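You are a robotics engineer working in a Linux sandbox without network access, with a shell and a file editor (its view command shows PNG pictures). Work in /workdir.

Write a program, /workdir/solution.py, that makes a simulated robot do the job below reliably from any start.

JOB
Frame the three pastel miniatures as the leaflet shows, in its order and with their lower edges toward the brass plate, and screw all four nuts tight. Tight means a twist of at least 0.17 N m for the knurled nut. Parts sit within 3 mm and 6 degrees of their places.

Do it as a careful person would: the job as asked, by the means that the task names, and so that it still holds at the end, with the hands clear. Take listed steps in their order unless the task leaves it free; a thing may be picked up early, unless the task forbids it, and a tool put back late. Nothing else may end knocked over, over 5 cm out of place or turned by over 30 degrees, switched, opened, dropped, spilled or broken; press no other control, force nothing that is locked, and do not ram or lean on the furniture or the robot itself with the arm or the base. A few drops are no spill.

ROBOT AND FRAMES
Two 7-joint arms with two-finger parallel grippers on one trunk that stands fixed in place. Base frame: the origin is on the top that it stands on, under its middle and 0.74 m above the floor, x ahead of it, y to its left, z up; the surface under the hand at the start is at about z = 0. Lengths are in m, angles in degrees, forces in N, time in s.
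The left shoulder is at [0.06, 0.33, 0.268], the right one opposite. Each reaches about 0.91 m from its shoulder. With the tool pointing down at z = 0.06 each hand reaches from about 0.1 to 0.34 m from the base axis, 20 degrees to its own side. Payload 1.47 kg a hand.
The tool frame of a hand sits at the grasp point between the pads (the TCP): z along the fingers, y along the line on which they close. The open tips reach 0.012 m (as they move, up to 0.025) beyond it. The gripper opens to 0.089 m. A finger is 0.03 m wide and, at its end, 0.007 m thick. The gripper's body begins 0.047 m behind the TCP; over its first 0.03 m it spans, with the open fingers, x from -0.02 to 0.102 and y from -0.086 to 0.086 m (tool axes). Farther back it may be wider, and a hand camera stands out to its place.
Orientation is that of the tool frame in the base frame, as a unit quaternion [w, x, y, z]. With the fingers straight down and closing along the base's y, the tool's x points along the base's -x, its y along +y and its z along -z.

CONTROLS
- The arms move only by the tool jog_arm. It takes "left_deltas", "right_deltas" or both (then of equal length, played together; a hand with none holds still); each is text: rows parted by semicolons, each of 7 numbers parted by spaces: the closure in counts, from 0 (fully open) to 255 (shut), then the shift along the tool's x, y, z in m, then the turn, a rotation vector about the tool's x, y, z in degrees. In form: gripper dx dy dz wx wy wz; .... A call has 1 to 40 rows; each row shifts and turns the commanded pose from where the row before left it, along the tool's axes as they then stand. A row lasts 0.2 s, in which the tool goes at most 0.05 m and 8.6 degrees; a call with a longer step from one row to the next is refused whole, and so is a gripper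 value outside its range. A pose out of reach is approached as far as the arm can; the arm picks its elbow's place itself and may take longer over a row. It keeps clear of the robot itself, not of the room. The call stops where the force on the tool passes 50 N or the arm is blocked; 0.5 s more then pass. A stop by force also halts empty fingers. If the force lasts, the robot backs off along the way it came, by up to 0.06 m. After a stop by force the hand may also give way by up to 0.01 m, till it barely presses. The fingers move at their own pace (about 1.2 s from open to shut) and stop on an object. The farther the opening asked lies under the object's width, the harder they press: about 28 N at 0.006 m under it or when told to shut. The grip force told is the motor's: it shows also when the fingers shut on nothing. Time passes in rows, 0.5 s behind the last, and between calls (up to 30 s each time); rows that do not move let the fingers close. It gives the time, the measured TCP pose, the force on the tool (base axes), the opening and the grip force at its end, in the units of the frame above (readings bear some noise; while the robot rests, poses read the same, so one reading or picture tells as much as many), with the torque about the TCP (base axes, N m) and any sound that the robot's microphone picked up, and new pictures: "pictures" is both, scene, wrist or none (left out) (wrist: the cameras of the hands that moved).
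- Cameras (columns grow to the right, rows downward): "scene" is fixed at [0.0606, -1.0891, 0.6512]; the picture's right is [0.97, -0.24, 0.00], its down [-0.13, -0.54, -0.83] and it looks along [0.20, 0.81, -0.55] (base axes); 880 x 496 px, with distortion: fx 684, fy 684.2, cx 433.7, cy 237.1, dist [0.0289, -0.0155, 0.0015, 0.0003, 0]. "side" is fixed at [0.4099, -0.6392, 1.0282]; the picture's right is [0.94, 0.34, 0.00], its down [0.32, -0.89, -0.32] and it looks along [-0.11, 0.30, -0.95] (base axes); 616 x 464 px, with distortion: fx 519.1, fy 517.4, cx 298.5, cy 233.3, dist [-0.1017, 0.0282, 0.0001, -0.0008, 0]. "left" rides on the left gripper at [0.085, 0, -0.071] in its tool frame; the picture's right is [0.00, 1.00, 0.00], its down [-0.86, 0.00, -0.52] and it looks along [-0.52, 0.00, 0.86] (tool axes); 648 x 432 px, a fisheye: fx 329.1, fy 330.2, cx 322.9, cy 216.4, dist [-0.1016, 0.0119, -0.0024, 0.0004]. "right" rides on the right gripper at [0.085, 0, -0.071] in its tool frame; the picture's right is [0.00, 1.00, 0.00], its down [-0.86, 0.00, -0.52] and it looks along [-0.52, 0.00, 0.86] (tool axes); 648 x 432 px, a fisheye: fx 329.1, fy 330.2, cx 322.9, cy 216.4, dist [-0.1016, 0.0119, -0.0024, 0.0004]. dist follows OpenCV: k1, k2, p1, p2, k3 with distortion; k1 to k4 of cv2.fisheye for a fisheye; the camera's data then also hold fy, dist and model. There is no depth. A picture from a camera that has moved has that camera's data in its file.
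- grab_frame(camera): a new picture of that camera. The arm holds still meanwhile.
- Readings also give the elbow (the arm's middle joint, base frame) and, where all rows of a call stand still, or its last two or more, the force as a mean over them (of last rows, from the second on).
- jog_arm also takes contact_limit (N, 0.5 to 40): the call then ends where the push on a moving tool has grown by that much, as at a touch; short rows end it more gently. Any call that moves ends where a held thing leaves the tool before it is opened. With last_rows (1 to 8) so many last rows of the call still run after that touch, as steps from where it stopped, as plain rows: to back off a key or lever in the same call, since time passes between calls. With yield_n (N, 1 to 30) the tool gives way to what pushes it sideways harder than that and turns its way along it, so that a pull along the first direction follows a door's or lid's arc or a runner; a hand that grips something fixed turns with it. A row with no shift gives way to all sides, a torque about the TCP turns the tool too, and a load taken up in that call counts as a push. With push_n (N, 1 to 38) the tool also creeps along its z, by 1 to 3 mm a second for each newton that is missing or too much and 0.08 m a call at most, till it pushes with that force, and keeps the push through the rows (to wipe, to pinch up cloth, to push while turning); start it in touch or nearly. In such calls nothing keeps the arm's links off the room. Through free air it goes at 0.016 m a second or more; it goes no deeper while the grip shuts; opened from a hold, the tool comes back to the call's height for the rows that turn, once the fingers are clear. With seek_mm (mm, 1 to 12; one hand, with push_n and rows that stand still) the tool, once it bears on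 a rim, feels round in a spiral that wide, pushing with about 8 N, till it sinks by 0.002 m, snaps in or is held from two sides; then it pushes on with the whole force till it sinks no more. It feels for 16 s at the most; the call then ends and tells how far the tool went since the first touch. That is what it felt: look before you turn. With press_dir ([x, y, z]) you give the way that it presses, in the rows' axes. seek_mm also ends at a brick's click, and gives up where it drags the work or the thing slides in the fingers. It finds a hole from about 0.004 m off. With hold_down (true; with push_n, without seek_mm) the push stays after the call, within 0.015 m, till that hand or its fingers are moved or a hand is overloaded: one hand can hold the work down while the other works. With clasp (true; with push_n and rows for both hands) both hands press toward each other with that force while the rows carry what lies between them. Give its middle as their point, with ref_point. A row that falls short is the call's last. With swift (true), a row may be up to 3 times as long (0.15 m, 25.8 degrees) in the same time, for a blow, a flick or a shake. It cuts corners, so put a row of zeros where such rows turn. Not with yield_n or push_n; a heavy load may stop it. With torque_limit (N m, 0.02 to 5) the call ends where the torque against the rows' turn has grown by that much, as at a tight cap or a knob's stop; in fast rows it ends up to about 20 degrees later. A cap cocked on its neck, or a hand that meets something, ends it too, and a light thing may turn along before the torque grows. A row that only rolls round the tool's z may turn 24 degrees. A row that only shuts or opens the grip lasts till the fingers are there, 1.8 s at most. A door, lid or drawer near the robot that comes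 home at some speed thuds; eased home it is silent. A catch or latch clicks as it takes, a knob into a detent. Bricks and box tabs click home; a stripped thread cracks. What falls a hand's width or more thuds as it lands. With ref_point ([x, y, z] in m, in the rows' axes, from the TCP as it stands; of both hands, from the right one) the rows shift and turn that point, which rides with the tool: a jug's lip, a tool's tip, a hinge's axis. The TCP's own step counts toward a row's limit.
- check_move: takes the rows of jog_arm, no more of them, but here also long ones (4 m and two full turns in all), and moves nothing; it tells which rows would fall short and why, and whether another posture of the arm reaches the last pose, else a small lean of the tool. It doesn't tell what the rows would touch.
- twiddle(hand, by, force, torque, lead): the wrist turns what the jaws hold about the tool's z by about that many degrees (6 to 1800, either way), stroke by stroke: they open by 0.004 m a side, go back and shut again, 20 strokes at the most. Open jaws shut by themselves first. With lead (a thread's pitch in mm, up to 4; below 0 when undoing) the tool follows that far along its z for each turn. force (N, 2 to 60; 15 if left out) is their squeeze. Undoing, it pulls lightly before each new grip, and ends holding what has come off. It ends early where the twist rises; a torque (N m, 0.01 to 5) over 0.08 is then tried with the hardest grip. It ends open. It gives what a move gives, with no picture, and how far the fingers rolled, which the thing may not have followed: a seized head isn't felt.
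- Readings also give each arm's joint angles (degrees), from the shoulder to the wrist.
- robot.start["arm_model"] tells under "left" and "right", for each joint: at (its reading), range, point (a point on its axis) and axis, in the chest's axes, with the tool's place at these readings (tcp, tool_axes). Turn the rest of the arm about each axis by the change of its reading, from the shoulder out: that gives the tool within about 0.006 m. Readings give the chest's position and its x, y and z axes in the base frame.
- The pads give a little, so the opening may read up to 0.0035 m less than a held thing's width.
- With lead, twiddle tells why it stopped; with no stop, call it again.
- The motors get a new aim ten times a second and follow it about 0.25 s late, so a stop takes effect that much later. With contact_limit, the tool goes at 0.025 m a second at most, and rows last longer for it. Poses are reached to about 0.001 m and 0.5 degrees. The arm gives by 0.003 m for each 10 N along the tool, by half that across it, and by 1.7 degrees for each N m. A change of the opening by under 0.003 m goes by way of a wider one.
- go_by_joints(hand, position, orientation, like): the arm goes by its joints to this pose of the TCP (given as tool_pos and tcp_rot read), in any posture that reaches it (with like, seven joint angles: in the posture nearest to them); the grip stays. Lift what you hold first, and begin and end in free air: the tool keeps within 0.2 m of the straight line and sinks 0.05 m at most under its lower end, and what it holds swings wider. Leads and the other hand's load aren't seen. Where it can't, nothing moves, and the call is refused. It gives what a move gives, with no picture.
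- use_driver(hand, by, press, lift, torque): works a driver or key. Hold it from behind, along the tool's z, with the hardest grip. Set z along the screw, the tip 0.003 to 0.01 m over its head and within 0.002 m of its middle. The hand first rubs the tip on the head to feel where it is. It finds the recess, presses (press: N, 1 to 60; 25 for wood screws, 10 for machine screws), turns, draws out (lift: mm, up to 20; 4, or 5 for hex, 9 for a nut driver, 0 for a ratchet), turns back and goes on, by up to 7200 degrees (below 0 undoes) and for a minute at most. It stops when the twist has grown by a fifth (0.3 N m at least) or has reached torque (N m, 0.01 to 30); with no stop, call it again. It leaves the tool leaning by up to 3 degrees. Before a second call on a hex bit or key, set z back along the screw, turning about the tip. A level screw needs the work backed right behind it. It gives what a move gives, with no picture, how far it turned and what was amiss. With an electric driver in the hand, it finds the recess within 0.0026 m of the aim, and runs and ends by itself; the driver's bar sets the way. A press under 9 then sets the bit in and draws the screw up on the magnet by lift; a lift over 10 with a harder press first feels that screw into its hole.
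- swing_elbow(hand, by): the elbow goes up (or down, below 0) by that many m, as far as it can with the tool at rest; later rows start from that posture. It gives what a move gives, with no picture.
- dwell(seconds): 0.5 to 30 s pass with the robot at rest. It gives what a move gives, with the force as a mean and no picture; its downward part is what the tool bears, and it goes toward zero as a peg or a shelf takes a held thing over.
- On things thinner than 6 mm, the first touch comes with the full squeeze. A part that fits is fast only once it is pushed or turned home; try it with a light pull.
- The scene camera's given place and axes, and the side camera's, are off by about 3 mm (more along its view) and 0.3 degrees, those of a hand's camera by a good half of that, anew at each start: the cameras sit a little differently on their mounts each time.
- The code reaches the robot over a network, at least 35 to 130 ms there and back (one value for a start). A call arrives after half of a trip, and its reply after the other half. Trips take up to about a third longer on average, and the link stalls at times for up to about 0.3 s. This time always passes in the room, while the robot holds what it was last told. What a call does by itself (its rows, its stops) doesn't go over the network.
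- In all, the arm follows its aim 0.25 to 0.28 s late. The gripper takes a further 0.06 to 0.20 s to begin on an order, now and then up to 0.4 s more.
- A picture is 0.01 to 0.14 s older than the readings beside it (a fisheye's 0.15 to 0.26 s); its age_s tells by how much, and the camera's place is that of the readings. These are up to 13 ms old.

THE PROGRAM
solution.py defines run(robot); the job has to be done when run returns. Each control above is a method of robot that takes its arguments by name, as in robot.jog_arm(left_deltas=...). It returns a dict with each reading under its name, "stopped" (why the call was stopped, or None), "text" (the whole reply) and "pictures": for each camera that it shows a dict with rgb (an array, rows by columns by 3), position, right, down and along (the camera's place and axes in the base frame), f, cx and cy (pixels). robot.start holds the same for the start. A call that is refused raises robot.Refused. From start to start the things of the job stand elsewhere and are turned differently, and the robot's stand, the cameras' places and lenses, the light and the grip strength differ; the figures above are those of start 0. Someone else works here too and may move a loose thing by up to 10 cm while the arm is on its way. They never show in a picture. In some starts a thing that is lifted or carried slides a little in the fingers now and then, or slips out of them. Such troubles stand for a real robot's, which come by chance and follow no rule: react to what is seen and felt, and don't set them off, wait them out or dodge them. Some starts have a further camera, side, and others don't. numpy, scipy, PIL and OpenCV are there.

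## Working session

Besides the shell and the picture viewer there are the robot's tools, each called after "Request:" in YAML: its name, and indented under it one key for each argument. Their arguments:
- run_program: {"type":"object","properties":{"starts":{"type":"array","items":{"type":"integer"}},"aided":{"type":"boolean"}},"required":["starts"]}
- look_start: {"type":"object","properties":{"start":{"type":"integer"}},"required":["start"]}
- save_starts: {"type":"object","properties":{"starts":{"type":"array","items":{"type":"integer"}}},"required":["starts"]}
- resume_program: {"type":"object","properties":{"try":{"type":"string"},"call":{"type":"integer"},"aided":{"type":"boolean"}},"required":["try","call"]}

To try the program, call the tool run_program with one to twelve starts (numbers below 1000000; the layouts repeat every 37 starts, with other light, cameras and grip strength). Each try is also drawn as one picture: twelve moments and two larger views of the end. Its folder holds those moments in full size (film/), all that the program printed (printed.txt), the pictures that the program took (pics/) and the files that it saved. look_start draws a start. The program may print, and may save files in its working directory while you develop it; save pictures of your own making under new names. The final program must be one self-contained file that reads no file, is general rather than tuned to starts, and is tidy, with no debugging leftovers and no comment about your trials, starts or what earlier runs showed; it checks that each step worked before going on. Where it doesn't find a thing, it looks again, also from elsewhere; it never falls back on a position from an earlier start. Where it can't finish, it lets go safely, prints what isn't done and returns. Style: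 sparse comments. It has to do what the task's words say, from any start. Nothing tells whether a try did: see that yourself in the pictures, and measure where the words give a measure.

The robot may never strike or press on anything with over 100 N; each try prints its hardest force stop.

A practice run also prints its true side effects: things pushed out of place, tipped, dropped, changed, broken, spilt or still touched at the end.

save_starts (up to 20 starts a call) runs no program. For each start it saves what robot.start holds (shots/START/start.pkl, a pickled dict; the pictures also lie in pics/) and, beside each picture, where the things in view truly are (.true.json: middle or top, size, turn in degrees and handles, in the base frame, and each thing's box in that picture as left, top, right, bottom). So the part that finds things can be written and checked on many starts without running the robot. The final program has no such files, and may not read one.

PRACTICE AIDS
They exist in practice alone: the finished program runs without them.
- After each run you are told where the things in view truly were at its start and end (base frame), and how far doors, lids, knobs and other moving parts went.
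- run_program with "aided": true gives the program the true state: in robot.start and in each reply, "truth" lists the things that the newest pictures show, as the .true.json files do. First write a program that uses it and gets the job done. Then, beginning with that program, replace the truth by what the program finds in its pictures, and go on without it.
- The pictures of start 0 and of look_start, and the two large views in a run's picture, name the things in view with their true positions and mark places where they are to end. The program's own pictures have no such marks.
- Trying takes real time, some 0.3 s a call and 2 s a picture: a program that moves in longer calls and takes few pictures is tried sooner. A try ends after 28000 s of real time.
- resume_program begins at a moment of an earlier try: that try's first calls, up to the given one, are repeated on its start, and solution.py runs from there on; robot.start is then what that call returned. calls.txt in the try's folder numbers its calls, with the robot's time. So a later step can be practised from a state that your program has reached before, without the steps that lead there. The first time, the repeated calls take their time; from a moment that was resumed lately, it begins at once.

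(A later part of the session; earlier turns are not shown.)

```bash
cd /workdir; cat dev/p5_parts.py; cat dev/t_jam.py dev/trace.py dev/fast.py dev/dbg.py dev/drops.py dev/lib.py dev/sum.sh
```

```text
# ---------------------------------------------------------------- finding the loose parts
# Redness, yellowness and lightness against the grey board, in bands from a miniature's upper edge to its lower.
LOOKS = {"sunset": [[0.21, 0.24, 0.26, 0.26, 0.21, -0.12, -0.17, -0.10, 0.10, 0.11],
                    [-0.08, 0.02, 0.14, 0.25, 0.28, -0.19, -0.22, -0.07, 0.22, 0.23],
                    [0.26, 0.30, 0.31, 0.33, 0.31, -0.01, 0.01, 0.10, 0.29, 0.29]],
         "birch": [[0.19, 0.18, 0.20, 0.20, 0.13, 0.03, 0.03, 0.24, 0.30, 0.38],
                   [0.57, 0.59, 0.63, 0.60, 0.40, 0.18, 0.14, 0.37, 0.45, 0.56],
                   [0.16, 0.18, 0.18, 0.16, 0.09, -0.01, -0.07, 0.00, -0.03, -0.16]],
         "moonlight": [[-0.24, -0.24, -0.21, -0.24, -0.25, -0.26, -0.36, -0.23, -0.28, -0.39],
                       [-0.55, -0.56, -0.50, -0.56, -0.59, -0.59, -0.56, -0.33, -0.42, -0.58],
                       [-0.45, -0.44, -0.36, -0.47, -0.50, -0.49, -0.28, 0.02, -0.10, -0.30]]}
CELL, GRAIN = 0.002, 0.0005


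def kind_of(name):
    return "miniature" if name in ORDER else name


def tints(rgb):
    r, g, b = np.moveaxis(np.log(rgb + 6), -1, 0)
    return np.stack([r - g, (r + g) / 2 - b, (r + g + b) / 3], -1)


def clarity(view, points):
    """How well the view shows these points of a level surface; 1 is just enough."""
    way = view.eye - points
    distance = np.linalg.norm(way, axis=-1)
    inside = np.minimum(cv2.distanceTransform(view.usable, cv2.DIST_L2, 3) / 20, 1)
    return (way[..., 2] / distance) ** 6 / distance ** 4 / 3 * view.sample(view.project(points), inside)


def chart(views, ground):
    """The tints on a grid of points as the views together show them, and the clarity there."""
    weights = [clarity(view, ground) for view in views]
    total = sum(weights) + 1e-9
    rgb = sum(view.sample(view.project(ground)) * weight[..., None] for view, weight in zip(views, weights))
    return tints(rgb / total[..., None]).astype(np.float32), total


def edges_by_heading(image, shown):
    """For every fifth degree, how plainly the chart's tint changes that way at each cell, from 0 to 1."""
    inner = cv2.erode(shown.astype(np.uint8), np.ones((3, 3), np.uint8))[..., None]
    x, y = (cv2.Sobel(image / np.float32([0.08, 0.13, 0.2]), -1, dx, 1 - dx, scale=0.25) * inner for dx in (0, 1))
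    xx, xy, yy = (x * x).sum(2), (x * y).sum(2), (y * y).sum(2)
    edges = {}
    for yaw in range(0, 180, 5):
        c, s = np.float32(rot(Z, yaw)[:2, 0])
        across = np.clip(c * c * xx + 2 * c * s * xy + s * s * yy, 0, xx + yy)
        plain = np.clip(np.sqrt(across) - 1.2 * np.sqrt(xx + yy - across), 0, 1)
        edges[yaw] = cv2.dilate(plain, np.ones((2, 2), np.uint8), anchor=(0, 0))
    return edges


def gathered(image, offsets):
    """At each cell, the image's mean over these offsets from it."""
    cells = np.round(offsets[:, :2] / CELL - 0.5).astype(int)
    pad = np.abs(cells).max()
    padded, (n, m) = np.pad(image, pad), image.shape
    return sum(padded[i:i + n, j:j + m] for i, j in cells + pad) / len(cells)


def peaks(score, least, most):
    tops = np.argwhere((score > least) & (score == cv2.dilate(score, np.ones((5, 5), np.uint8))))
    kept = []
    for at in sorted(map(tuple, tops), key=lambda at: -score[at]):
        if len(kept) < most and all(np.hypot(*np.subtract(at, other)) * CELL > 0.018 for other in kept):
            kept.append(at)
    return kept


def spot_boxes(kind, edges, image):
    """Cells and yaws at which the chart shows the outline of a miniature, a bar or the pane."""
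    half, scores, light = np.array(SIZE[kind][:2]) / 2, [], image[..., 2]
    pits = np.clip((cv2.blur(light, (9, 9)) - cv2.blur(light, (2, 2), anchor=(0, 0))) / 0.3, 0, 1)
    for yaw in edges:
        R, sides = rot(Z, yaw), []
        for a, b in ((0, 1), (1, 0)):
            line = np.linspace(-1, 1, int(half[b] / 0.004) + 2)[:, None] * (half[b] - 0.003) * R[:, b]
            sides += [gathered(edges[(yaw + 90 * a) % 180], line + side * half[a] * R[:, a]) for side in (1, -1)]
        ends = gathered(pits, STUDS[:2, 1:] * R[:, 1]) if kind == "bar" else np.minimum(*sides[2:])
        scores.append((sum(sides) / 2 + np.minimum(*sides[:2]) + ends) / 4)
    return [(at, 5 * int(np.argmax([score[at] for score in scores]))) for at in peaks(np.max(scores, 0), 0.55, 7)]


def spot_nuts(edges, image, shown):
    """Cells at which the chart shows something small and round, or small and golden."""
    ring = np.array([rot(Z, yaw) @ X for yaw in range(0, 360, 20)])
    circular = sum(gathered(edges[20 * i % 180], 0.012 * ring[i:i + 1]) for i in range(18)) / 18
    gold = np.clip(image[..., 1] - 1.5 * np.abs(image[..., 0] - 0.1), 0, 0.7) * shown
    golden = cv2.blur(gold, (7, 7)) - np.max([gathered(gold, 0.023 * ring[i:i + 3]) for i in range(0, 18, 3)], 0)
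    return [(at, 0) for at in peaks(np.float32((np.maximum(circular, 0.4 + golden) + 0.3 * golden) * shown), 0.65, 9)]


def best_views(views, point, most=3):
    ranked = sorted(((clarity(view, point[None])[0], i) for i, view in enumerate(views)), reverse=True)
    return [views[i] for clear, i in ranked[:most] if clear > 0.3]


def hollowness(views, T):
    """How much darker a face is at T than round about it, in the view that faces it best; None if none does."""
    points = apply(T, np.vstack([circle(0, 0, 0, radius, 12)[:, 0] for radius in (0.0015, 0.0072)]))
    facing = [(unit(view.eye - T[:3, 3]) @ T[:3, 2], i) for i, view in enumerate(views)
              if view.shows(view.project(points)).all()]
    if not facing or max(facing)[0] < 0.3:
        return None
    view = views[max(facing)[1]]
    light = tints(view.sample(view.project(points)))[:, 2]
    return np.median(light[12:]) - light[:12].mean()


def flipped(kind, T):
    return T @ turned_about([0, 0, -SIZE[kind][2] / 2], X, 180)


def middle_of(kind, T):
    return apply(T, [0, 0, -SIZE[kind][2] / 2])


def name_picture(views, T, grey, pane):
    """Which miniature lies at T, if any: its name, and T with y toward its upper edge."""
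    points = sheet(T @ pose([0, 0.0019, 0]), 0.022, 0.0361, 0.0038)[:, :-1]
    image, clear = chart(views, points)
    veiled = sum(clarity(view, points) * behind(view.eye, points.reshape(-1, 3), [pane]).reshape(clear.shape)
                 for view in views) / clear
    weight = (clear > 1e-6)[..., None] + 1e-9
    seen = (clear > 1e-6).mean(0).reshape(10, 2).min(1) > 0.4
    if seen.sum() < 7:
        return None
    bands = ((np.dstack([image - grey, veiled]) * weight).sum(0) / weight.sum(0)).reshape(10, 2, 4).mean(1)[seen]
    veil = bands[:, 3:]
    # The pane pales what lies under it and the hand's shadow makes the lightness slope; neither must count.
    shading, matches = np.c_[np.vander(np.flatnonzero(seen), 2), veil * (np.ptp(veil) > 0.3)], []
    for name, turn in itertools.product(ORDER, (0, 180)):
        look = np.array(LOOKS[name]).T[::1 if turn else -1][seen] * (1 - 0.55 * veil) - 0.04 * veil * X
        a, b = ((c - shading @ np.linalg.pinv(shading) @ c * Z - c.mean(0) * [0.6, 0.6, 0]) / [0.06, 0.1, 0.2]
                for c in (look, bands[:, :3]))
        strength = np.clip((a * b).sum() / (a * a).sum(), 0.6, 1.4)
        matches.append((np.sqrt(np.mean((b / strength - a) ** 2)), name, turn))
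    (mismatch, name, turn), (second, _, _) = sorted(matches)[:2]
    return (name, T @ pose(R=rot(Z, turn))) if mismatch < min(1.2, 0.7 * second) else None


def grain(view, T, margin=0):
    """The fine detail of a miniature's face as if seen from straight above, with a margin of so many cells."""
    pixels = view.project(sheet(T, 0.025 + margin * GRAIN, 0.036 + margin * GRAIN, GRAIN))
    image, shown = np.log(view.sample(pixels) + 6), view.shows(pixels)[..., None].astype(np.float32)
    smooth = cv2.GaussianBlur(image * shown, (0, 0), 4) / (cv2.GaussianBlur(shown, (0, 0), 4)[..., None] + 1e-6)
    return np.clip(image - smooth, -0.25, 0.25) * shown


def match_face(view, T, face, motions):
    """Slides T, and tries these other motions of it, till the face seen earlier lies on the view's; also how well."""
    def slid(T, margin):
        likeness = cv2.matchTemplate(grain(view, T, margin), face, cv2.TM_CCORR_NORMED)
        likeness = cv2.resize(likeness, None, fx=5, fy=5, interpolation=cv2.INTER_CUBIC)
        at = np.unravel_index(likeness.argmax(), likeness.shape)
        return T @ pose([*((np.array(at) - 2) / 5 - margin) * GRAIN, 0]), float(likeness[at])

    steps = np.array(list(itertools.product((0, 1, -1), repeat=len(motions)))) @ motions
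    best = max((slid(T @ twist(size * step), 32) for size in (1, 2) for step in steps), key=lambda found: found[1])
    for size in (0.5, 0.5, 0.25, 0.25, 0.12, 0.06):
        best = max((slid(best[0] @ twist(size * step), 8) for step in steps), key=lambda found: found[1])
    return best


def is_brown(views, T, grey):
    points = sheet(T, 0.003, 0.051, 0.003).reshape(-1, 3)
    seen = np.vstack([tints(view.sample(view.project(points)))[view.shows(view.project(points))] for view in views])
    red, _, light = np.median(seen, 0) - grey if len(seen) else np.zeros(3)
    return red > 0.08 and light < red / 2


def is_golden(views, T, grey):
    points = middle_of("nut", T) + np.vstack([circle(0, 0, 0.004, r, 12)[:, 0] for r in (0.004, 0.008, 0.0105)])
    seen = [tints(view.sample(view.project(points)))[view.shows(view.project(points))] - grey for view in views]
    return any(np.percentile(t[:, 1] - t[:, 0] + 0.4 * np.maximum(t[:, 2], 0), 70) > 0.35 for t in seen if len(t))
exec(open('/workdir/dev/t_plan.py').read().split("if __name__")[0])
kind,seed,n=sys.argv[1],int(sys.argv[2]),int(sys.argv[3]); rng=np.random.default_rng(seed); tally=collections.Counter()
for it in range(n):
    s=int(rng.choice([0,1,5,7,4,33])); b=bench(s,Framer)
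    part=[p for p in b.parts if p.kind==kind.split()[-1]][-1]
    for p in b.parts:
        if p is not part and (p.kind=='miniature' or (p.kind=='bar' and kind!='miniature')): p.T=b.seats(p)[0]; p.seat=inv(b.frame)@p.T
    if kind=='nut': b.pane.T=b.frame@PANE_SEAT; b.pane.seat=PANE_SEAT
    b.parts=[p for p in b.parts if p is part or p.seat is not None or p.kind=='pane']
    w,l,t=SIZE[kind]; side=rng.choice(4,p=[.35,.15,.25,.25] if kind=='nut' else [.15,.15,.35,.35]); out=[-Y,Y,X,-X][side]; along=np.cross(Z,out)
    if kind=='nut':
        how=rng.choice(['flat','side','side','over']); yaw=rng.uniform(0,360)
        R=rot(Z,yaw)@{'flat':np.eye(3),'side':rot(Y,90),'over':rot(Y,180)}[how]; pts=np.vstack(NUT_RIMS)[:,0]+t/2*Z
    else:
        yaw=heading(along)+90+rng.normal(0,5); how='%.0f'%wrapped(yaw-heading(along)-90); R=rot(Z,yaw); pts=np.array(list(itertools.product((w/2,-w/2),(l/2,-l/2),(t/2,-t/2)))); part.kind=kind
    P=pts@R.T; gapm=rng.choice([0,0.001,0.004]); half=np.array([0.13,0.06,0])
    c=out*(abs(out@half)+gapm-(P@out).min())+along*rng.uniform(-1,1)*abs(along@half)*(1 if kind=='nut' else 0.4); c[2]=BOARD_TOP-MAT_TOP-P[:,2].min()
    part.T=b.frame@pose(c,R)@pose(t/2*Z)
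    if room_to_boxes(part.balls(),b.fixtures()[4:5])<0: continue
    t0=time.time(); r=next(b.picks(part),None)
    res='NONE' if r is None else 'direct' if r[1] else type(r[0].grip).__name__
    if r is None and hasattr(b,'shoves'): res='shove' if next(b.shoves(part),None) else 'NONE'
    tally[res]+=1
    print(s,how,['front','back','right','left'][side],'yaw %.0f gap %.0f'%(yaw,gapm*1000),(1000*c[:2]).round(),res,r and '%.0f'%tilt_of(r[0].grasp@pose(R=rot(X,180))),'%.0fs'%(time.time()-t0),flush=True)
print(tally)

def _wrap(cls,name,after=None,before=None):
    f=getattr(cls,name)
    def g(self,*a,**k):
        if before: before(self,*a,**k)
        try: r=f(self,*a,**k)
        except Trouble as e:
            if not getattr(e,'told',0): say('TROUBLE in',name,e); e.told=1
            raise
        if after: after(self,r,*a,**k)
        return r
    g.__name__='_g'; g.__code__=g.__code__.replace(co_name='_g'); setattr(cls,name,g)
def _true(kind,T):
    c=[t for t in _TRUTH.get('now',[]) if kind_of({'spacer':'bar','knurled':'nut','acrylic':'pane'}.get(t['name'].split()[0],t['name'].split()[0]))==kind.split()[-1]]
    if not c or T is None: return ''
    m=middle_of(kind,T); t=min(c,key=lambda t:np.linalg.norm(m-t['centre'])); return 'off %s yaw %.0f/%.0f tilt %.0f/%d'%((1000*(m-t['centre'])).round(1),heading(T[:3,0]),t['yaw'],tilt_of(T),t['tilt'])
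_wrap(Framer,'mount',before=lambda s,p:say('MOUNT',p.name),after=lambda s,r,p:checkpoint(('mounted ' if p.seat is not None else 'moved ')+p.name))
_wrap(Framer,'recover',before=lambda s,p:checkpoint('recover '+p.name,part=s.parts.index(p) if p in s.parts else None))
_wrap(Scout,"notice_perched",before=lambda s,*a:setattr(s,"n0",len(s.parts)),after=lambda s,r,*a:(s.missing() or len(s.parts)>s.n0) and say("  perched; missing",s.missing(),[(p.kind,"%.2f"%p.support,_true(p.kind,p.T)) for p in s.parts[s.n0:]]))
_wrap(Scout,'survey',after=lambda s,r:(say('PANE',err(s.pane.T,s.stand),'BOARD',err(s.board,level(s.frame,0)),s.leaflet is not None),checkpoint('surveyed')))
_wrap(Scout,'notice',after=lambda s,r,*a,**k:say('  loose',' '.join('%s%s%s'%(p.name[:3]+'E'*(p.kind[0]=='e'),(1000*p.middle).round().astype(int),'t%.0f'%tilt_of(p.T) if tilt_of(p.T)>1 else '') for p in s.loose())))
_wrap(Scout,'locate',after=lambda s,r,p,*a:say('  located',p.name,_true(p.kind,p.T)))
_wrap(Scout,'find_pane',after=lambda s,r,*a:say('  pane found',r,_true('pane',s.pane.T)))
_wrap(Handler,'take',after=lambda s,r,p:say('TOOK',p.name,r[0].side,r[0].grip.pitch,'%.1f'%r[0].grip.cost,r[1]))
_g0=Handler.gauge; Handler.gauge=lambda s,h,v:_g0(h,v)
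_wrap(Handler,'gauge',before=lambda s,h,v:setattr(h,'h0',h.hold),after=lambda s,r,h,v:say('  gauged',h.load.name,'SLID' if gap(h.hold,h.h0)[0]>0.002 or gap(h.hold,h.h0)[1]>3 else '',err(h.pose@h.hold,h.pose@h.h0),_true(h.load.kind,h.pose@h.hold)))
_wrap(Handler,'sits',after=lambda s,r,p,v:r or say('  not sitting',p.name,_true(p.kind,p.T)))
_wrap(Framer,'watch_pane',before=lambda s,h:setattr(h,'h0',h.hold),after=lambda s,r,h:say('  watched',err(h.pose@h.hold,h.pose@h.h0),_true('pane',h.pose@h.hold)))
_wrap(Framer,'hook_pane',after=lambda s,r,*a:say('HOOKED',r))
_wrap(Framer,'take_pane',after=lambda s,r:(say('TOOK pane',r.side,r.grip.skew),checkpoint('pane held')))
_wrap(Framer,'touch',after=lambda s,r,*a:say('TOUCH height %.4f'%r))
for _n in ('slide_pane','retighten','insert','screw_on','lay_down','lay_pane','look_round','check_seats'): _wrap(Framer,_n,before=lambda s,*a,_n=_n:say('  >',_n))
_wrap(Hand,'arrive',before=lambda s,g,r:gap(g,s.pose)[0]>0.003 and say('  ARRIVE off',(1000*(s.pose-g)[:3,3]).round(1),_where(8)))
_wrap(Hand,'arrive',before=lambda s,g,r:r['stopped'] or say('  DEV',s.side[0],*(1000*(s.pose-g)[:3,3]).round(2),'%.2f'%gap(g,s.pose)[1],_where(8)))
_wrap(Hand,'rest',before=lambda s:setattr(s,'a0',s.aim),after=lambda s,r:say('  DEV',s.side[0],*(1000*(s.pose-s.a0)[:3,3]).round(2),'%.2f'%gap(s.a0,s.pose)[1],'REST' if s.aim is s.a0 else 'RESET'))
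_run0=run
def run(robot):
    try: _run0(robot)
    except Exception: say('CRASH',_tb.format_exc()); _b.print('CRASH',_tb.format_exc()[-300:])
    say('END real %.0fs cpu %.0fs undone %s'%(_time.time()-_T0,_time.process_time(),_BENCH[0].undone()))

def _tighten(self, hand, nut, turns):
    hand.call("twiddle", hand=hand.side, by=200.0, force=15, torque=TWIST, lead=1.0)
    hand.aim, hand.asked = hand.pose, hand.read("opening")
    hand.move(raised(hand.aim, 0.06), step=0.015); nut.tight = True
    nut.seat = raised(nut.seat, 0.0055); nut.T = self.frame @ nut.seat
Handler.tighten = _tighten


# ================================================================ development harness (not in the final file)
import pickle as _pk, time as _time, sys as _sys, traceback as _tb, builtins as _b
np.set_printoptions(precision=4, suppress=True, linewidth=220)
_log = open('log.txt', 'w'); _LOG = []; _TRUTH = {}; _T0 = _time.time(); _BENCH = []
def say(*a):
    _log.write(' '.join(str(x) for x in a) + '\n'); _log.flush()
def print(*a):
    say('PRINT', *a); _b.print(*a)
def _where(n=4):
    return '<'.join(f.name for f in _tb.extract_stack()[::-1][2:2+n] if not f.name.startswith('_'))
_N = [0]
class _Counted:
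    def __init__(s, robot): s.r, s.Refused, s.start = robot, robot.Refused, dict(robot.start)
    def __getattr__(s, n):
        def f(**kw):
            r = getattr(s.r, n)(**kw); _N[0] += 1; return r
        return f
def checkpoint(tag, **extra):
    b = _BENCH[0]
    st = dict(bench={k: v for k, v in vars(b).items() if k not in ('robot', 'left', 'right', 'hands')}, n=_N[0], extra=extra, readings={k:v for k,v in b.left.readings.items() if k not in ('pictures','text')}, arm_model=b.robot.start['arm_model'],
              hands=[{k: v for k, v in vars(h).items() if k not in ('robot', 'readings', 'chain', 'load', 'waits')} for h in b.hands],
              loads=[b.parts.index(h.load) if h.load else None for h in b.hands])
    st['bench']['parts'] = [vars(p) for p in b.parts]; st['bench'].pop('pane')
    for d in st['hands']: g = d['grip']; d['grip'] = g and (type(g).__name__, vars(g))
    _pk.dump(st, open('state_%d.pkl' % _N[0], 'wb')); say('CHECKPOINT', _N[0], tag)
def restore(robot, cls, path):
    st = _pk.load(open('/workdir/runs/' + path, 'rb')); robot.start = dict(robot.start); robot.start['arm_model'] = st['arm_model']
    b = cls(robot); _N[0] = st['n']; vars(b).update(st['bench']); b.parts = []
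    for d in st['bench']['parts']:
        b.parts.append(Part(d['kind'], d['name'])); vars(b.parts[-1]).update(d)
    for h, d, l in zip(b.hands, st['hands'], st['loads']):
        vars(h).update(d); h.load = None if l is None else b.parts[l]
        if h.grip: g = object.__new__(globals()[h.grip[0]]); vars(g).update(h.grip[1]); h.grip = g
    b.pane = [p for p in b.parts if p.kind == 'pane'][0]
    return b, st['extra']
_call0 = Hand.call
def _call(self, control, **kw):
    try:
        r = _call0(self, control, **kw)
    except Trouble as e:
        say('   !!', self.side[0], control, str(e)[:200], _where(), 'o', self.read('opening'), self.pose[:3, 3], 't%.1f' % self.readings['time'], (self.readings.get('stopped') or '')[:100], kw.get(self.side + '_deltas', '').count(';') + 1); raise
    if control == 'check_move': say('   ', self.side[0], 'CHECK', r['text'][:200])
    elif control != 'dwell':
        extra = {k: v for k, v in r.items() if not k.startswith(('left_', 'right_', 'chest', 'text', 'time', 'truth', 'pictures', 'stopped', 'left joints', 'right joints'))}
        st = r['stopped'] or ''
        say('   ', self.side[0], control[:3], '#%d %.0fs' % (_N[0], r['time']), self.pose[:3, 3], 'o%.4f' % self.read('opening'), 'F', self.read('ft_force'),
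            np.round(np.degrees(self.joints)).astype(int) if control[:2] == 'go' else '', 'TOUCH' if 'changed by as much' in st else st[:150], extra or '', _where())
    return r
Hand.call = _call
_look0 = Hand.look
def _look(self):
    got = {}
    robot = self.robot
    class Tap:
        Refused = robot.Refused
        def __getattr__(s, n): return getattr(robot, n)
        def grab_frame(s, **kw):
            got['r'] = robot.grab_frame(**kw); return got['r']
    self.robot = Tap()
    try: v = _look0(self)
    finally: self.robot = robot
    p = dict(got['r']['pictures'][self.side]); p['rgb'] = cv2.imencode('.png', np.ascontiguousarray(p['rgb']))[1]
    tr = got['r'].get('truth'); tr = tr.get('things') if isinstance(tr, dict) else tr
    if tr: _TRUTH['now'] = tr
    b = _BENCH[0] if _BENCH else None
    v.n = len(_LOG)
    rec = dict(n=len(_LOG), tag=_where(6), side=self.side, T=self.pose, mount=self.mount, opening=self.read('opening'), pic=p, truth=tr, time=self.readings['time'],
               load=self.load and self.load.name, hold=self.hold, frame=b and b.frame, grey=b and b.grey, board=b and b.board,
               parts=b and [(q.kind, q.name, q.T, q.seat is not None) for q in b.parts],
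               robot=b and np.vstack([MAST, b.other(self).balls(True), self.balls()[:26]]))
    _LOG.append(rec['n'])
    with open('log.pkl', 'ab') as f: _pk.dump(rec, f)
    say('    view', rec['n'], self.side[0], rec['tag'])
    return v
Hand.look = _look
_init0 = Bench.__init__
def _init(self, robot):
    _init0(self, _Counted(robot)); _BENCH[:] = [self]
Bench.__init__ = _init
def err(A,B):
    D=inv(B)@A; return np.r_[D[:3,3]*1000,np.degrees(rotvec(D[:3,:3]))].round(2)
def tell(*words):
    say('   TRUTH',[(t['name'][:7],t['centre'],t['yaw'],t['tilt']) for t in _TRUTH.get('now',[]) if any(w in t['name'] for w in words)])

import os as _os, zlib as _zlib
_rng = np.random.default_rng(_zlib.crc32(_os.getcwd().encode())); _DROPS = collections.Counter(); _MOST = {'miniature': 2, 'bar': 2, 'nut': 4}
_call1 = Hand.call
def _dropcall(self, control, **kw):
    key = self.side + '_deltas'
    if control == 'jog_arm' and self.load and set(kw) == {key} and _DROPS[self.load.kind] < _MOST.get(self.load.kind, 0):
        rows = kw[key].split('; ')
        if _rng.random() < len(rows) * 0.03 and len(rows) > 3 and 'carry' in _where(8):
            i = min(36, _rng.integers(len(rows) // 3, len(rows) + 3)); _DROPS[self.load.kind] += 1
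            c = int(rows[0].split()[0])
            rows = rows[:i] + ['%d 0 0 0 0 0 0' % max(0, c - 48)] * 2 + ['%d 0 0 0 0 0 0' % c] * 2
            say('INJECT drop', self.load.name, i, len(rows)); kw = {key: '; '.join(rows[:40])}
    return _call1(self, control, **kw)
Hand.call = _dropcall

def _odd(s):
    return [(t['name'][:3], (1000 * np.array(t['centre'])).round().astype(int).tolist(), t['tilt']) for t in _TRUTH.get('now', []) if t['name'].split()[0] in ORDER + ('spacer', 'knurled')
            and not any(p.T is not None and np.linalg.norm(p.middle - t['centre']) < 0.003 for p in s.parts)]
_wrap(Scout, 'look_round', after=lambda s, r, *a: say('  unknown', _odd(s)))
import pickle,sys,os,glob,time,json
sys.path.insert(0,'/workdir/dev')
from mont import mont
exec(''.join(open(f).read() for f in sorted(glob.glob('/workdir/dev/p[0-9]_*.py'))))
np.set_printoptions(precision=3,suppress=True,linewidth=200)
def records(run):
    out=[]
    with open(glob.glob(f'/workdir/runs/{run}/log.pkl')[0],'rb') as f:
        while True:
            try: out.append(pickle.load(f))
            except EOFError: return out
def mkview(r,mount=None):
    p=dict(r['pic']); p['rgb']=cv2.imdecode(p['rgb'],1)
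    v=View(p,r['T']@(r['mount'] if mount is None else mount)); v.tool=r['T']; v.n=r['n']
    v.blank(placed(r['T'],hand_balls(r['opening'])))
    if r.get('robot') is not None: v.blank(r['robot'])
    return v
def bgr(im): return np.clip(im,0,255).astype(np.uint8)[...,::-1].copy()
def show(run,idx,cols=3,scale=1,out='/workdir/v/a.png',mask=False):
    R=records(run); ims=[]
    for i in idx:
        v=mkview(R[i]); im=v.rgb.copy()
        if mask: im[v.usable==0]+=(60,0,0)
        ims.append(bgr(im))
    mont(ims,cols,out,scale,list(idx))
def overlay(v,items,centre,size=0.09,px=420,gamma=0.6):
    """crop of a view round a 3D point, with outlines drawn"""
    c=v.project(centre); d=np.linalg.norm(centre-v.eye); half=min(size/d*v.focal[0]*0.6,260); k=px/2/half
    M=np.array([[k,0,px/2-k*c[0]],[0,k,px/2-k*c[1]]])
    im=cv2.warpAffine(bgr(255*(v.rgb/255)**gamma),M,(px,px),flags=cv2.INTER_CUBIC)
    for T,outline,col in items:
        e=outline(apply(inv(T),v.eye)); p=v.project(apply(T,e[:,0])); ok=v.shows(p)
        for q in (p[ok]@M[:,:2].T+M[:,2]): cv2.circle(im,(int(q[0]*8),int(q[1]*8)),8,col,-1,cv2.LINE_AA,3)
    return im
def err(A,B):
    D=inv(B)@A; return np.r_[D[:3,3]*1000,np.degrees(rotvec(D[:3,:3]))]
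class _B(Bench):
    def __init__(s,r): s.board=r['board']; s.frame=r['frame']
exec(open('/workdir/dev/aid.py').read().split('def truth_parts')[0])
def rec_truth(r):
    b=_B(r); return [truth_pose(b,t) for t in r['truth'] if t['name'].split()[0] in ORDER+('spacer','knurled')]
def shape_fit(sets,make,p0,doubt,contrast=other_colour,free=(0,1,5),faint=0.1,rounds=4):
    """sets: [(views,T)]; make(p)->outline with fixed point count; returns p"""
    p=np.array(p0,float); sets=[list(s) for s in sets]
    for it in range(rounds):
        A=np.zeros((len(p),len(p))); g=np.zeros(len(p)); rs=[]
        for s in sets:
            views,T=s; T,su=fit(views,T,make(p),contrast,doubt,(4,3),faint=faint); s[1]=T
            if su<0.6: continue
            Js=[];ys=[];ws=[]
            for v in views:
                eye=apply(inv(T),v.eye); e0=make(p)(eye); f=find_edges(v,T,make(p),contrast,3,())
                if f is None: continue
                P0=apply(T,e0[:,0]); idx=np.array([np.argmin(np.abs(P0-q).sum(1)) for q in f[0]])
                D=[]
                for k in range(len(p)):
                    e1=make(p+np.eye(len(p))[k]*1e-7)(eye)
                    D.append((((apply(T,e1[:,0])-P0)/1e-7)[idx]*f[1]).sum(1) if len(e1)==len(e0) else np.zeros(len(idx)))
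                off,tr=pick_edges(f[2],f[3],f[4],np.zeros(len(idx)),0.8,faint)
                Js.append(np.c_[motion_rows(f[0],f[1],T)[:,list(free)],np.array(D).T]); ys.append(off); ws.append(tr/(1+(off/0.7)**2)**2)
            J=np.vstack(Js); y=np.concatenate(ys); w=np.concatenate(ws); H=J.T@(w[:,None]*J)+np.eye(J.shape[1])*1e-3; b=J.T@(w*y); n=len(free)
            K=H[n:,:n]@np.linalg.inv(H[:n,:n]); A+=H[n:,n:]-K@H[:n,n:]; g+=b[n:]-K@b[:n]; rs.append(np.sqrt((w*y*y).sum()/w.sum()))
        p=p+np.linalg.solve(A+np.eye(len(p))*1e5,g); print(len(rs),'rms %.3f'%np.mean(rs),p*1000)
    return p,sets
def take_sets(runs):
    out=[]
    for run in runs:
        R=records(run)
        for i,r in enumerate(R[:-3]):
            if R[i+3]['load'] and all('take' in x['tag'] and not x['load'] for x in R[i:i+3]):
                name=R[i+3]['load']; T=min((T for n,T in rec_truth(R[i+2]) if n==name),key=lambda T:np.linalg.norm(T[:3,3]-R[i+2]['T'][:3,3]))
                out.append((run,i,name,[mkview(x) for x in R[i:i+3]],T))
    return out
def bench(r):
    b=Framer.__new__(Framer); b.frame,b.board=r['frame'],r['board']; b.parts=[]; b.hands=[]; b.leaflet=None; b.grey=r.get('grey')
    for k,n,T,s in r['parts']:
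        p=Part(k,n,T); p.seat=inv(b.frame)@T if s else None; b.parts.append(p)
    b.pane=[p for p in b.parts if p.kind=='pane'][0]
    return b
def vs_truth(p,r):
    c=[t for t in r['truth'] or [] if kind_of({'spacer':'bar','knurled':'nut','acrylic':'pane'}.get(t['name'].split()[0],t['name'].split()[0]))==p.kind.split()[-1]]
    if not c: return '?'
    m=p.middle; t=min(c,key=lambda t:np.linalg.norm(m-t['centre'])); return '%s s%.2f off %s yaw %.0f/%.0f tilt %.0f/%d'%(p.name,p.support,(1000*(m-t['centre'])).round(1),heading(p.T[:3,0]),t['yaw'],tilt_of(p.T),t['tilt'])
def offline(path,joints=None):
    """a Framer as at a checkpoint, without a robot"""
    st=pickle.load(open('/workdir/runs/'+path,'rb')); s0=pickle.load(open('/workdir/shots/0/start.pkl','rb'))
    class Rb: start={**s0,**st.get('readings',{}),'arm_model':st['arm_model']}
    b=Framer(Rb); vars(b).update(st['bench']); b.parts=[]
    for d in st['bench']['parts']: b.parts.append(Part(d['kind'],d['name'])); vars(b.parts[-1]).update(d)
    for h,d,l in zip(b.hands,st['hands'],st['loads']):
        vars(h).update(d); h.load=None if l is None else b.parts[l]
        if h.grip: g=object.__new__(globals()[h.grip[0]]); vars(g).update(h.grip[1]); h.grip=g
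        if 'readings' not in st:
            L=[l for l in open('/workdir/runs/'+path.split('/')[0]+'/log.txt') if l.startswith('    %s go_ #'%h.side[0]) and int(l.split('#')[1].split()[0])<=st['n']][-1]
            q=h.chain.solve(h.aim,np.radians([float(x) for x in L.split('[')[3].split(']')[0].split()]))
            x,y,z,w=Rotation.from_matrix(h.aim[:3,:3]).as_quat()
            h.readings.update({h.side+'_joint angles':np.degrees(q),h.side+'_tool_pos':h.aim[:3,3],h.side+'_tcp_rot':[w,x,y,z],h.side+'_opening':h.grip.width if h.load and h.load.kind!='pane' else h.asked})
    b.pane=[p for p in b.parts if p.kind=='pane'][0]
    return b
# sum.sh RUNGLOB [extra pattern]: the story of each run
for d in /workdir/runs/$1; do echo "== $(basename $d) $(grep '^CHECKPOINT' $d/log.txt | awk '$3=="mounted"{printf "%s%s ", substr($4,1,1),$2}') $(grep '^END' $d/log.txt)"; grep -E "^(TROUBLE|CRASH|PRINT Stop|HOOKED False|CHECKPOINT [0-9]+ (trouble|recover)|  gauged [a-z]+ SLID|${2:-zzz})" $d/log.txt | sed 's/CHECKPOINT/  @/; s/TROUBLE in/T/; s/  */ /g' | cut -c1-${W:-150} | head -${N:-14}; done
```

```bash
cd /workdir; cp -r dev dev_bak7; cat dev/ed.py dev/res.py dev/e16.py; cat dev/t_plan.py; grep -n "NUT_RIMS" dev/p*.py | head; sed -n 1,68p dev/p3_cam.py
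```

```text
d='/workdir/dev/'
def sub(f,a,b):
    s=open(d+f).read(); assert s.count(a)==1,(f,a,s.count(a)); open(d+f,'w').write(s.replace(a,b))
def cut(f,a,b,new):
    s=open(d+f).read(); assert s.count(a)==1,(f,a,s.count(a)); i=s.index(a); j=s.index(b,i+1) if b else len(s); open(d+f,'w').write(s[:i]+new+s[j:])

def resume(robot, path, until=None, before=None):
    b, extra = restore(robot, Framer, path)
    if until is not None:
        u0 = Framer.undone; Framer.undone = lambda s: u0(s) if len(u0(s)) > until else []
    try:
        if before: before(b)
        if extra.get('part') is not None: b.recover(b.parts[extra['part']])
        b.assemble()
    except Trouble as e: say('STOPPED', e)
    except Exception: say('CRASH', _tb.format_exc())
    say('END real %.0fs cpu %.0fs undone %s' % (_time.time() - _T0, _time.process_time(), Framer.undone(b)))
    return b

def run(robot):
    b, extra = restore(robot, Framer, '038_start78/state_230.pkl')
    b.measure_pane(); seat = b.frame @ PANE_SEAT; first=True
    for shift in (0, 0.012, -0.012, 0.025, -0.025, 0.006, -0.006, 0.018, -0.018):
        for hand, turn, skew in itertools.product(b.hands, (0, 180), (10, 20, 28, 35, -10, -20, -28, -35)):
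            grip, T = EdgeGrip.planned(skew, shift), b.pane.T @ pose(R=rot(Z, turn))
            room = b.pane_room(hand, grip, T)
            if room is None: continue
            b.park(b.other(hand)); hand.open(grip.WIDE)
            take, put = grip.taking(T), grip.putting(seat)
            if not b.go(hand, *take): say('PLAN', shift, hand.side, turn, skew, 'no go'); continue
            space = b.space(hand, b.pane, *b.loose(), alone=True)
            found = space.carry(space.follow(hand.joints, take)[-1], take[-1], put, loaded_shape("pane", grip.SHUT, inv(grip.T)))
            for name, d in (('nominal', 0*X), ('down', -0.006*Z), ('near', -0.006*seat[:3,1]), ('+x', 0.006*seat[:3,0]), ('-x', -0.006*seat[:3,0])):
                poses = [hand.aim] + take[1:] + (found[0] if found else put[:1]) + [shifted(P, d) for P in put[1:] + [raised(put[-1], 0.045)]]
                rows = []
                for A, B in zip(poses, poses[1:]):
                    s = inv(A) @ B; rows.append('100 ' + ' '.join('%.6f' % v for v in np.r_[s[:3, 3], np.degrees(rotvec(s[:3, :3]))]))
                r = hand.robot.check_move(**{hand.side + '_deltas': '; '.join(rows)})
                if first: say('REPLY', {k: v for k, v in r.items() if k != 'truth'}); first = False
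                say('PLAN', shift, hand.side, turn, skew, '%.1f' % (1000*room), name, len(rows), r['text'][:330].replace('\n', ' | '))
exec(open('/workdir/dev/lib.py').read())
TR=pickle.load(open('/workdir/dev/truth.pkl','rb'))
class Rb:
    Refused=Exception
def truth_pose(b,t):
    n=t['name'].split()[0]; name={'spacer':'bar','knurled':'nut'}.get(n,n); kind=kind_of(name); c=np.array(t['centre']); h=SIZE[kind][2]
    if t['tilt']>80:
        R=rot(Z,t['yaw'])@rot(X,90); R=R if R[:,2]@b.board[:3,1]<0 else R@rot(X,180); return name,pose(c+R[:,2]*h/2,R)
    H=b.resting(kind,c,t['yaw'])
    return name,min(H,key=lambda T:abs(tilt_of(T)-t['tilt'])+1000*abs((T[:3,3]-T[:3,2]*h/2)[2]-c[2]))
def bench(s,cls=None):
    r=Rb(); r.start=pickle.load(open(f'/workdir/shots/{s}/start.pkl','rb')); b=(cls or Handler)(r)
    t=[t for t in TR[s] if 'back' in t['name']][0]; b.frame=pose([*t['centre'][:2],MAT_TOP],rot(Z,t['yaw'])); b.board=level(b.frame,0)
    t=[t for t in TR[s] if t['name']=='leaflet'][0]; b.leaflet=pose([*t['centre'][:2],0],rot(Z,t['yaw']))@pose([0,-0.0955,0.006])
    b.pane.T=b.stand
    for t in TR[s]:
        if t['name'].split()[0] in ORDER+('spacer','knurled'):
            name,T=truth_pose(b,t); b.parts.append(Part(kind_of(name),name,T)); b.parts[-1].t=t
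    return b
if __name__=='__main__':
  for s in [int(a) for a in sys.argv[1:]] or range(37):
    b=bench(s,Framer); o=[]; t0=time.time()
    for kind in ('miniature','bar','nut'):
        if kind=='nut':
            try: h,g,T,_=next(b.pane_plans()); o.append('pane:%s%d/%d/%.0f'%(h.side[0],g.skew,gap(T,b.parts[0].T)[1]+.5,1000*g.T[0,3]))
            except Trouble: o.append('pane:NONE')
        if kind=='nut': b.parts[0].T=b.frame@pose([0,0,0.017]); b.parts[0].seat=pose([0,0,0.017])
        for p in [p for p in b.parts if p.kind==kind]:
            dt=abs(tilt_of(p.T)-p.t['tilt']); dz=(p.T[:3,3]-p.T[:3,2]*SIZE[kind][2]/2)[2]-p.t['centre'][2]
            if dt>3 or abs(dz)>0.0015: o.append('[rest %s %.0f/%d %.1f]'%(p.name,tilt_of(p.T),p.t['tilt'],dz*1000))
            seats=b.seats(p); r=next(b.picks(p),None)
            if r is None: o.append(p.name+':NONE')
            elif not r[1] or r[0].grip.cost>0.5 or len(r[0].exits)>1: o.append('%s:%s%s%.1f%s p%d'%(p.name[:3],r[0].hand.side[0],'' if r[1] else 'S',r[0].grip.cost,'x' if len(r[0].exits)>1 else '',r[0].grip.pitch))
            p.T=seats[0]; p.seat=inv(b.frame)@p.T
    print(s,'%.1fs'%(time.time()-t0),[round(heading(b.parking(h)[0][0][:3,0])) for h in b.hands],' '.join(o),flush=True)
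dev/p4_fit.py:61:NUT_RIMS = [circle(0, 0, z, radius, 48) for radius, z in ((0.011, 0), (0.0125, -0.002), (0.0125, -0.014),
dev/p4_fit.py:66:    r, out = SIZE["nut"][0] / 2, NUT_RIMS[0][:, 2]
dev/p4_fit.py:68:    for i, rim in enumerate(NUT_RIMS):
dev/p8_handle.py:33:        rims = apply(T, np.vstack(NUT_RIMS)[:, 0])


# ---------------------------------------------------------------- cameras

class View:
    def __init__(self, picture, T=None):
        self.rgb = np.ascontiguousarray(picture["rgb"][..., :3]).astype(np.float32)
        given = pose(picture["position"], from_axes(picture["right"], picture["down"], picture["along"]))
        self.T = given if T is None else T
        self.focal = np.array([picture["f"], picture.get("fy", picture["f"])])
        self.middle = np.array([picture["cx"], picture["cy"]])
        self.k = np.r_[picture.get("dist", []), np.zeros(5)]
        self.fisheye = picture.get("model") == "fisheye"
        self.usable = np.zeros(self.rgb.shape[:2], np.uint8)
        self.usable[3:-3, 3:-3] = 1
        if self.fisheye:
            rows, columns = np.indices(self.usable.shape)
            self.usable[np.hypot(columns - self.middle[0], rows - self.middle[1]) > 0.92 * self.focal[0]] = 0
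            self.usable[rows > self.middle[1] + 0.51 * self.focal[1]] = 0

    @property
    def eye(self):
        return self.T[:3, 3]

    def project(self, points):
        c, k = (np.asarray(points, float) - self.eye) @ self.T[:3, :3], self.k
        r = np.maximum(np.hypot(c[..., 0], c[..., 1]), 1e-9)
        angle = np.arctan2(r, c[..., 2])
        if self.fisheye:
            t = np.minimum(angle, 1.4)
            flat = c[..., :2] * (t * np.polyval([k[3], k[2], k[1], k[0], 1], t * t) / r)[..., None]
        else:
            flat = c[..., :2] * (np.tan(np.minimum(angle, 0.9)) / r)[..., None]
            x, y = flat[..., 0], flat[..., 1]
            r2 = x * x + y * y
            flat = flat * np.polyval([k[4], k[1], k[0], 1], r2)[..., None] + np.stack(
                [2 * k[2] * x * y + k[3] * (r2 + 2 * x * x), k[2] * (r2 + 2 * y * y) + 2 * k[3] * x * y], -1)
        return flat * self.focal + self.middle

    def sample(self, pixels, image=None):
        image = self.rgb if image is None else image
        grid = pixels.reshape(len(pixels), -1, 2).astype(np.float32)
        out = cv2.remap(image, grid, None, cv2.INTER_LINEAR, borderMode=cv2.BORDER_CONSTANT)
        return out.reshape(pixels.shape[:-1] + image.shape[2:])

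    def shows(self, pixels):
        return self.sample(pixels, self.usable) > 0

    def blank(self, balls):
        """Marks what these balls hide as unusable."""
        way = balls[:, :3] - self.eye
        distance = np.linalg.norm(way, axis=1)
        ahead = (way @ self.T[:3, 2] > 0.2 * distance) & (distance > 1.3 * balls[:, 3])
        across = unit(np.cross(way, self.T[:3, 2] + 1e-3))
        turn = np.linspace(0, 2 * np.pi, 12, endpoint=False)[:, None, None]
        rim = np.cos(turn) * across + np.sin(turn) * np.cross(unit(way), across)
        rim = self.project(balls[:, :3] + rim * (1.05 * balls[:, 3:] + 0.0025))
        for i in np.flatnonzero(ahead):
            cv2.fillConvexPoly(self.usable, np.int32(np.round(rim[:, i])), 0)
        self.usable = cv2.morphologyEx(self.usable, cv2.MORPH_OPEN, np.ones((15, 15), np.uint8))

    def without(self, solids):
        """A copy in which these solids, each spanned by points, are unusable."""
        view = copy.copy(self)
        view.usable = self.usable.copy()
        for points in solids:
            cv2.fillConvexPoly(view.usable, cv2.convexHull(np.int32(np.round(self.project(points)))), 0)
        return view
```

```bash
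cd /workdir; cat dev/p4_fit.py
```

```text
# ---------------------------------------------------------------- fitting outlines to pictures
# An outline maps the eye's place to points on a thing's visible edges, the edges' directions and the way out.

def rectangle(x, y, half_x, half_y, z=0.0, step=0.004):
    rows = []
    for out, along, a, b in ((X, Y, half_x, half_y), (Y, X, half_y, half_x)):
        for side in (1, -1):
            rows += [[[x, y, z] + side * a * out + s * along, along, side * out]
                     for s in np.linspace(0.003 - b, b - 0.003, int(2 * b / step))]
    return np.array(rows)


MAT_EDGES = np.vstack([rectangle(0, 0, *np.array(SIZE["frame"][:2]) / 2, step=0.005)]
                      + [rectangle(x, WINDOW_Y, *WINDOW_HALF, step=0.005) * [[1], [1], [-1]] for x in WINDOW_X]
                      + [rectangle(0, -0.0485, 0.03, 0.0065, 0.0007, 0.003) * [[1], [1], [-1]]])


def mat_outline(eye):
    return MAT_EDGES


BOARD_EDGES = rectangle(*BOARD_MIDDLE, *BOARD_HALF, BOARD_TOP, 0.012)


def board_outline(eye):
    return BOARD_EDGES


LEAFLET_SLOPE = rot(X, 60)
LEAFLET_EDGES = rectangle(0, 0.1485, 0.21, 0.1485, step=0.006)
LEAFLET_EDGES = LEAFLET_EDGES[LEAFLET_EDGES[:, 0, 1] < 0.2] @ LEAFLET_SLOPE.T


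def leaflet_outline(eye):
    return LEAFLET_EDGES


def circle(x, y, z, radius, n=20):
    turn = np.linspace(0, 2 * np.pi, n, endpoint=False)
    out = np.c_[np.cos(turn), np.sin(turn), 0 * turn]
    return np.stack([[x, y, z] + radius * out, np.cross(Z, out), out], 1)


def box_outline(size, marks=()):
    half, edges = np.array(size) / 2, []
    for (a, b, c), sb, sc in itertools.product(((0, 1, 2), (1, 0, 2), (2, 0, 1)), (1, -1), (1, -1)):
        along, out = np.eye(3)[a], sb * np.eye(3)[b] + sc * np.eye(3)[c]
        steps = np.linspace(0.0025 - half[a], half[a] - 0.0025, int(size[a] / (0.003 if size[a] > 0.03 else 0.002)) - 1)
        edges.append((b, sb, c, sc, np.array([[out * half + s * along - half[2] * Z, along, out] for s in steps])))

    def outline(eye):
        e = eye + half[2] * Z
        facing = [(int(sb * e[b] > half[b]) + int(sc * e[c] > half[c]), c == 2 and sc == 1, rows)
                  for b, sb, c, sc, rows in edges]
        return np.vstack([rows for front, top, rows in facing if front == 1 or (front == 2 and top)] + list(marks))
    return outline


NUT_RIMS = [circle(0, 0, z, radius, 48) for radius, z in ((0.011, 0), (0.0125, -0.002), (0.0125, -0.014),
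                                                          (0.0095, -0.016))]


def nut_outline(eye):
    r, out = SIZE["nut"][0] / 2, NUT_RIMS[0][:, 2]
    faces, rows = [Z, 4 * out + 3 * Z, out, 2 * out - 3 * Z, -Z], []
    for i, rim in enumerate(NUT_RIMS):
        before, after = (((eye - rim[:, 0]) * face).sum(1) > 0 for face in faces[i:i + 2])
        edges = np.stack([rim[:, 0], rim[:, 1], unit(faces[i]) + unit(faces[i + 1])], 1)
        rows.append(edges[(before != after) | (before & (i == 0))])
    if np.hypot(*eye[:2]) > 3 * r:
        for side in (1, -1):
            n = rot(Z, heading(eye) + side * np.degrees(np.arccos(r / np.hypot(*eye[:2])))) @ X
            rows.append([[r * n + z * Z, Z, n] for z in np.linspace(-0.003, -0.013, 6)])
    return np.vstack(rows)


OUTLINES = {"miniature": box_outline(SIZE["miniature"]), "nut": nut_outline,
            "bar": box_outline(SIZE["bar"], [circle(0, y, 0, 0.0049) for y in STUDS[:2, 1]]),
            "edgewise bar": box_outline(SIZE["edgewise bar"])}


PANE_EDGES = np.vstack([rectangle(0, 0, *np.array(SIZE["pane"][:2]) / 2)]
                       + [circle(*stud, 0, 0.0039, 12) * [[1], [1], [-1]] for stud in STUDS])


def pane_outline(eye):
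    return PANE_EDGES


def far_edge_outline(eye):
    return PANE_EDGES[PANE_EDGES[:, 0, 1] > SIZE["pane"][1] / 2 - 0.001]


def outline_at(T, outline):
    """The outline of a thing that stands at T."""
    def moved(eye):
        edges = outline(apply(inv(T), eye)) @ T[:3, :3].T
        edges[:, 0] += T[:3, 3]
        return edges
    return moved


def other_colour(inside, outside):
    return np.linalg.norm(inside - outside, axis=-1) / np.sqrt(3)


def whiter_inside(inside, outside):
    return np.maximum(inside[..., 2] - outside[..., 2], 0)


def brighter_inside(inside, outside):
    return np.maximum(inside.mean(-1) - outside.mean(-1), 0)


def veiled_inside(inside, outside):
    return np.maximum((inside - outside) @ [-1.67, 2.33, 0.33], 0)


def find_edges(view, T, outline, contrast, radius, hiders):
    """For each visible outline point: its place, the pixel shift per m of its motion, the contrast across it."""
    edges = outline(apply(inv(T), view.eye))
    points, along, out = apply(T, edges[:, 0]), edges[:, 1] @ T[:3, :3].T, edges[:, 2] @ T[:3, :3].T
    pixels = view.project(points)
    slope = np.stack([view.project(points + 1e-4 * axis) - pixels for axis in np.eye(3)], -1) / 1e-4
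    tangent = unit(np.einsum("nij,nj->ni", slope, along))
    normal = tangent[:, ::-1] * [-1, 1]
    normal *= np.where(np.einsum("ni,nij,nj->n", normal, slope, out) < 0, -1, 1)[:, None]
    seen = view.shows(pixels + 2 * normal) & view.shows(pixels - 2 * normal)
    if hiders:
        seen &= ~behind(view.eye, points, hiders)
    if not seen.any():
        return None
    points, pixels, tangent, normal = points[seen], pixels[seen], tangent[seen], normal[seen]
    offsets = np.arange(-radius - 1, radius + 1.1, 0.5)
    line = pixels[:, None] + offsets[:, None] * normal[:, None]
    profile = sum(view.sample(line + k * tangent[:, None]) for k in (-2, -1, 0, 1, 2)) / 5
    strength = contrast(profile[:, :-4], profile[:, 4:]) * view.shows(line)[:, 2:-2]
    shade = cv2.blur(profile.mean(2), (13, 1), borderType=cv2.BORDER_REPLICATE)[:, 2:-2] + 12
    return points, np.einsum("ni,nij->nj", normal, slope[seen]), offsets[2:-2], strength, shade


def pick_edges(offsets, strength, shade, expected, spread, faint):
    """Offset of the most telling edge near where it is expected, and how far it can be trusted."""
    peak = np.zeros(strength.shape, bool)
    peak[:, 1:-1] = (strength[:, 1:-1] >= strength[:, :-2]) & (strength[:, 1:-1] > strength[:, 2:])
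    clear = peak * np.minimum(strength / shade / faint, 2.5) ** 2
    at = (clear / (1 + ((offsets - expected[:, None]) / spread) ** 2)).argmax(1)
    rows = np.arange(len(at))
    near = np.abs(offsets - offsets[at, None]) < 1.6
    mass = np.maximum(strength - 0.6 * strength[rows, at, None], 0) * near + 1e-9
    return (mass * offsets).sum(1) / mass.sum(1), np.clip(clear[rows, at] - 0.25, 0, 1)


def motion_rows(points, slope, T):
    return np.c_[slope @ T[:3, :3], np.cross(points - T[:3, 3], slope) @ T[:3, :3]]


def settle_edges(J, found, doubt, prior, radius, faint):
    """Least-squares step that lays the outline on the edges found; also the share of it that then lies on one."""
    offsets, strength, shade = found
    step = np.zeros(J.shape[1])
    for spread in np.geomspace(radius, max(0.6, radius / 5), 5):
        offset, trust = pick_edges(offsets, strength, shade, J @ step, spread, faint)
        weight = trust / (1 + ((offset - J @ step) / spread) ** 2) ** 2 / (1 + spread) ** 2
        step = np.linalg.solve(J.T @ (weight[:, None] * J) + np.diag(doubt ** -2.0),
                               J.T @ (weight * offset) + prior / doubt ** 2)
    return step, trust * (np.abs(offset - J @ step) < 1.0)


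def fit(views, T, outline, contrast, doubt, radii=(10, 5, 3), hiders=(), faint=0.1):
    """Moves T onto the thing; doubt is how far it may be off along and about its own axes (m, degrees)."""
    doubt = np.maximum(np.r_[doubt[:3], np.radians(doubt[3:])], 1e-7)
    start, hits = T, np.zeros(1)
    for radius in radii:
        found = [f for f in (find_edges(view, T, outline, contrast, radius, hiders) for view in views) if f]
        if sum(len(f[0]) for f in found) < 12:
            return T, 0.0
        points, slope, strength, shade = (np.concatenate([f[i] for f in found]) for i in (0, 1, 3, 4))
        back = inv(T) @ start
        step, hits = settle_edges(motion_rows(points, slope, T), (found[0][2], strength, shade), doubt,
                                  np.r_[back[:3, 3], rotvec(back[:3, :3])], radius, faint)
        T = T @ twist(step)
    return T, hits.mean()


def fit_frame(views, T, hiders=(), radii=(10, 5, 3)):
    return fit(views, T, mat_outline, brighter_inside, [0.01, 0.01, 0, 0, 0, 5], radii, hiders, 0.08)


def fit_mount(views, frame, mount):
    """Finds the frame, and where the camera sits on its hand, from views all round the frame."""
    doubt = np.r_[0.02, 0.02, [1e-7] * 3, 0.2, [0.002] * 3, [0.005] * 3]
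    hits = np.zeros(1)
    for radius in (10, 6, 3, 3):
        rows, parts = [], []
        for view in views:
            view.T = view.tool @ mount
            found = find_edges(view, frame, mat_outline, brighter_inside, radius, ())
            if found:
                rows.append(np.c_[motion_rows(*found[:2], frame), -motion_rows(*found[:2], view.T)])
                parts.append(found)
        if not parts:
            break
        back = inv(mount) @ MOUNT
        step, hits = settle_edges(np.vstack(rows), (parts[0][2], *(np.vstack([f[i] for f in parts]) for i in (3, 4))),
                                  doubt, np.r_[np.zeros(6), back[:3, 3], rotvec(back[:3, :3])], radius, 0.2)
        frame, mount = frame @ twist(step[:6]), mount @ twist(step[6:])
    return frame, mount, hits.mean()


# ---------------------------------------------------------------- spotting things

def stamp(half, yaw, step):
    """A thing's own x and y at each cell of a square patch in which it lies turned by yaw."""
    cells = sheet(pose(R=rot(Z, -yaw)), half, half, step)
    return cells[..., 0], cells[..., 1]


def correlate(image, kernel):
    return cv2.filter2D(image, -1, kernel.astype(np.float32), borderType=cv2.BORDER_CONSTANT)


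def spot_frame(view):
    """Best match for the white mat with its dark windows and brass plate: pose and likeness."""
    step = 0.005
    ground = sheet(pose([0.5, 0, MAT_TOP]), 0.55, 0.75, step)
    pixels = view.project(ground)
    shown = view.shows(pixels).astype(np.float32)
    image = view.sample(pixels).min(2) / 255 * shown
    best = 0.0, None
    for yaw in range(0, 360, 6):
        x, y = stamp(0.16, yaw, step)
        area = (np.abs(x) < 0.142) & (np.abs(y) < 0.072)
        pattern = np.where((np.abs(x) < 0.13) & (np.abs(y) < 0.06), 1.0, 0.4)
        pattern[(np.abs(np.abs(np.abs(x) - 0.036) - 0.036) < WINDOW_HALF[0])
                & (np.abs(y - WINDOW_Y) < WINDOW_HALF[1])] = 0.2
        pattern[(np.abs(x) < 0.03) & (np.abs(y + 0.049) < 0.0065)] = 0.2
        pattern = (pattern - pattern[area].mean()) / pattern[area].std() * area
        count = np.maximum(correlate(shown, area), 1)
        mean = correlate(image, area) / count
        spread = np.sqrt(np.maximum(correlate(image * image, area) / count - mean * mean, 0) + 0.003)
        likeness = (correlate(image, pattern) - mean * correlate(shown, pattern)) / spread / area.sum()
        at = np.unravel_index(likeness.argmax(), likeness.shape)
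        if likeness[at] > best[0]:
            best = likeness[at], pose(ground[at], rot(Z, yaw))
    return best
```

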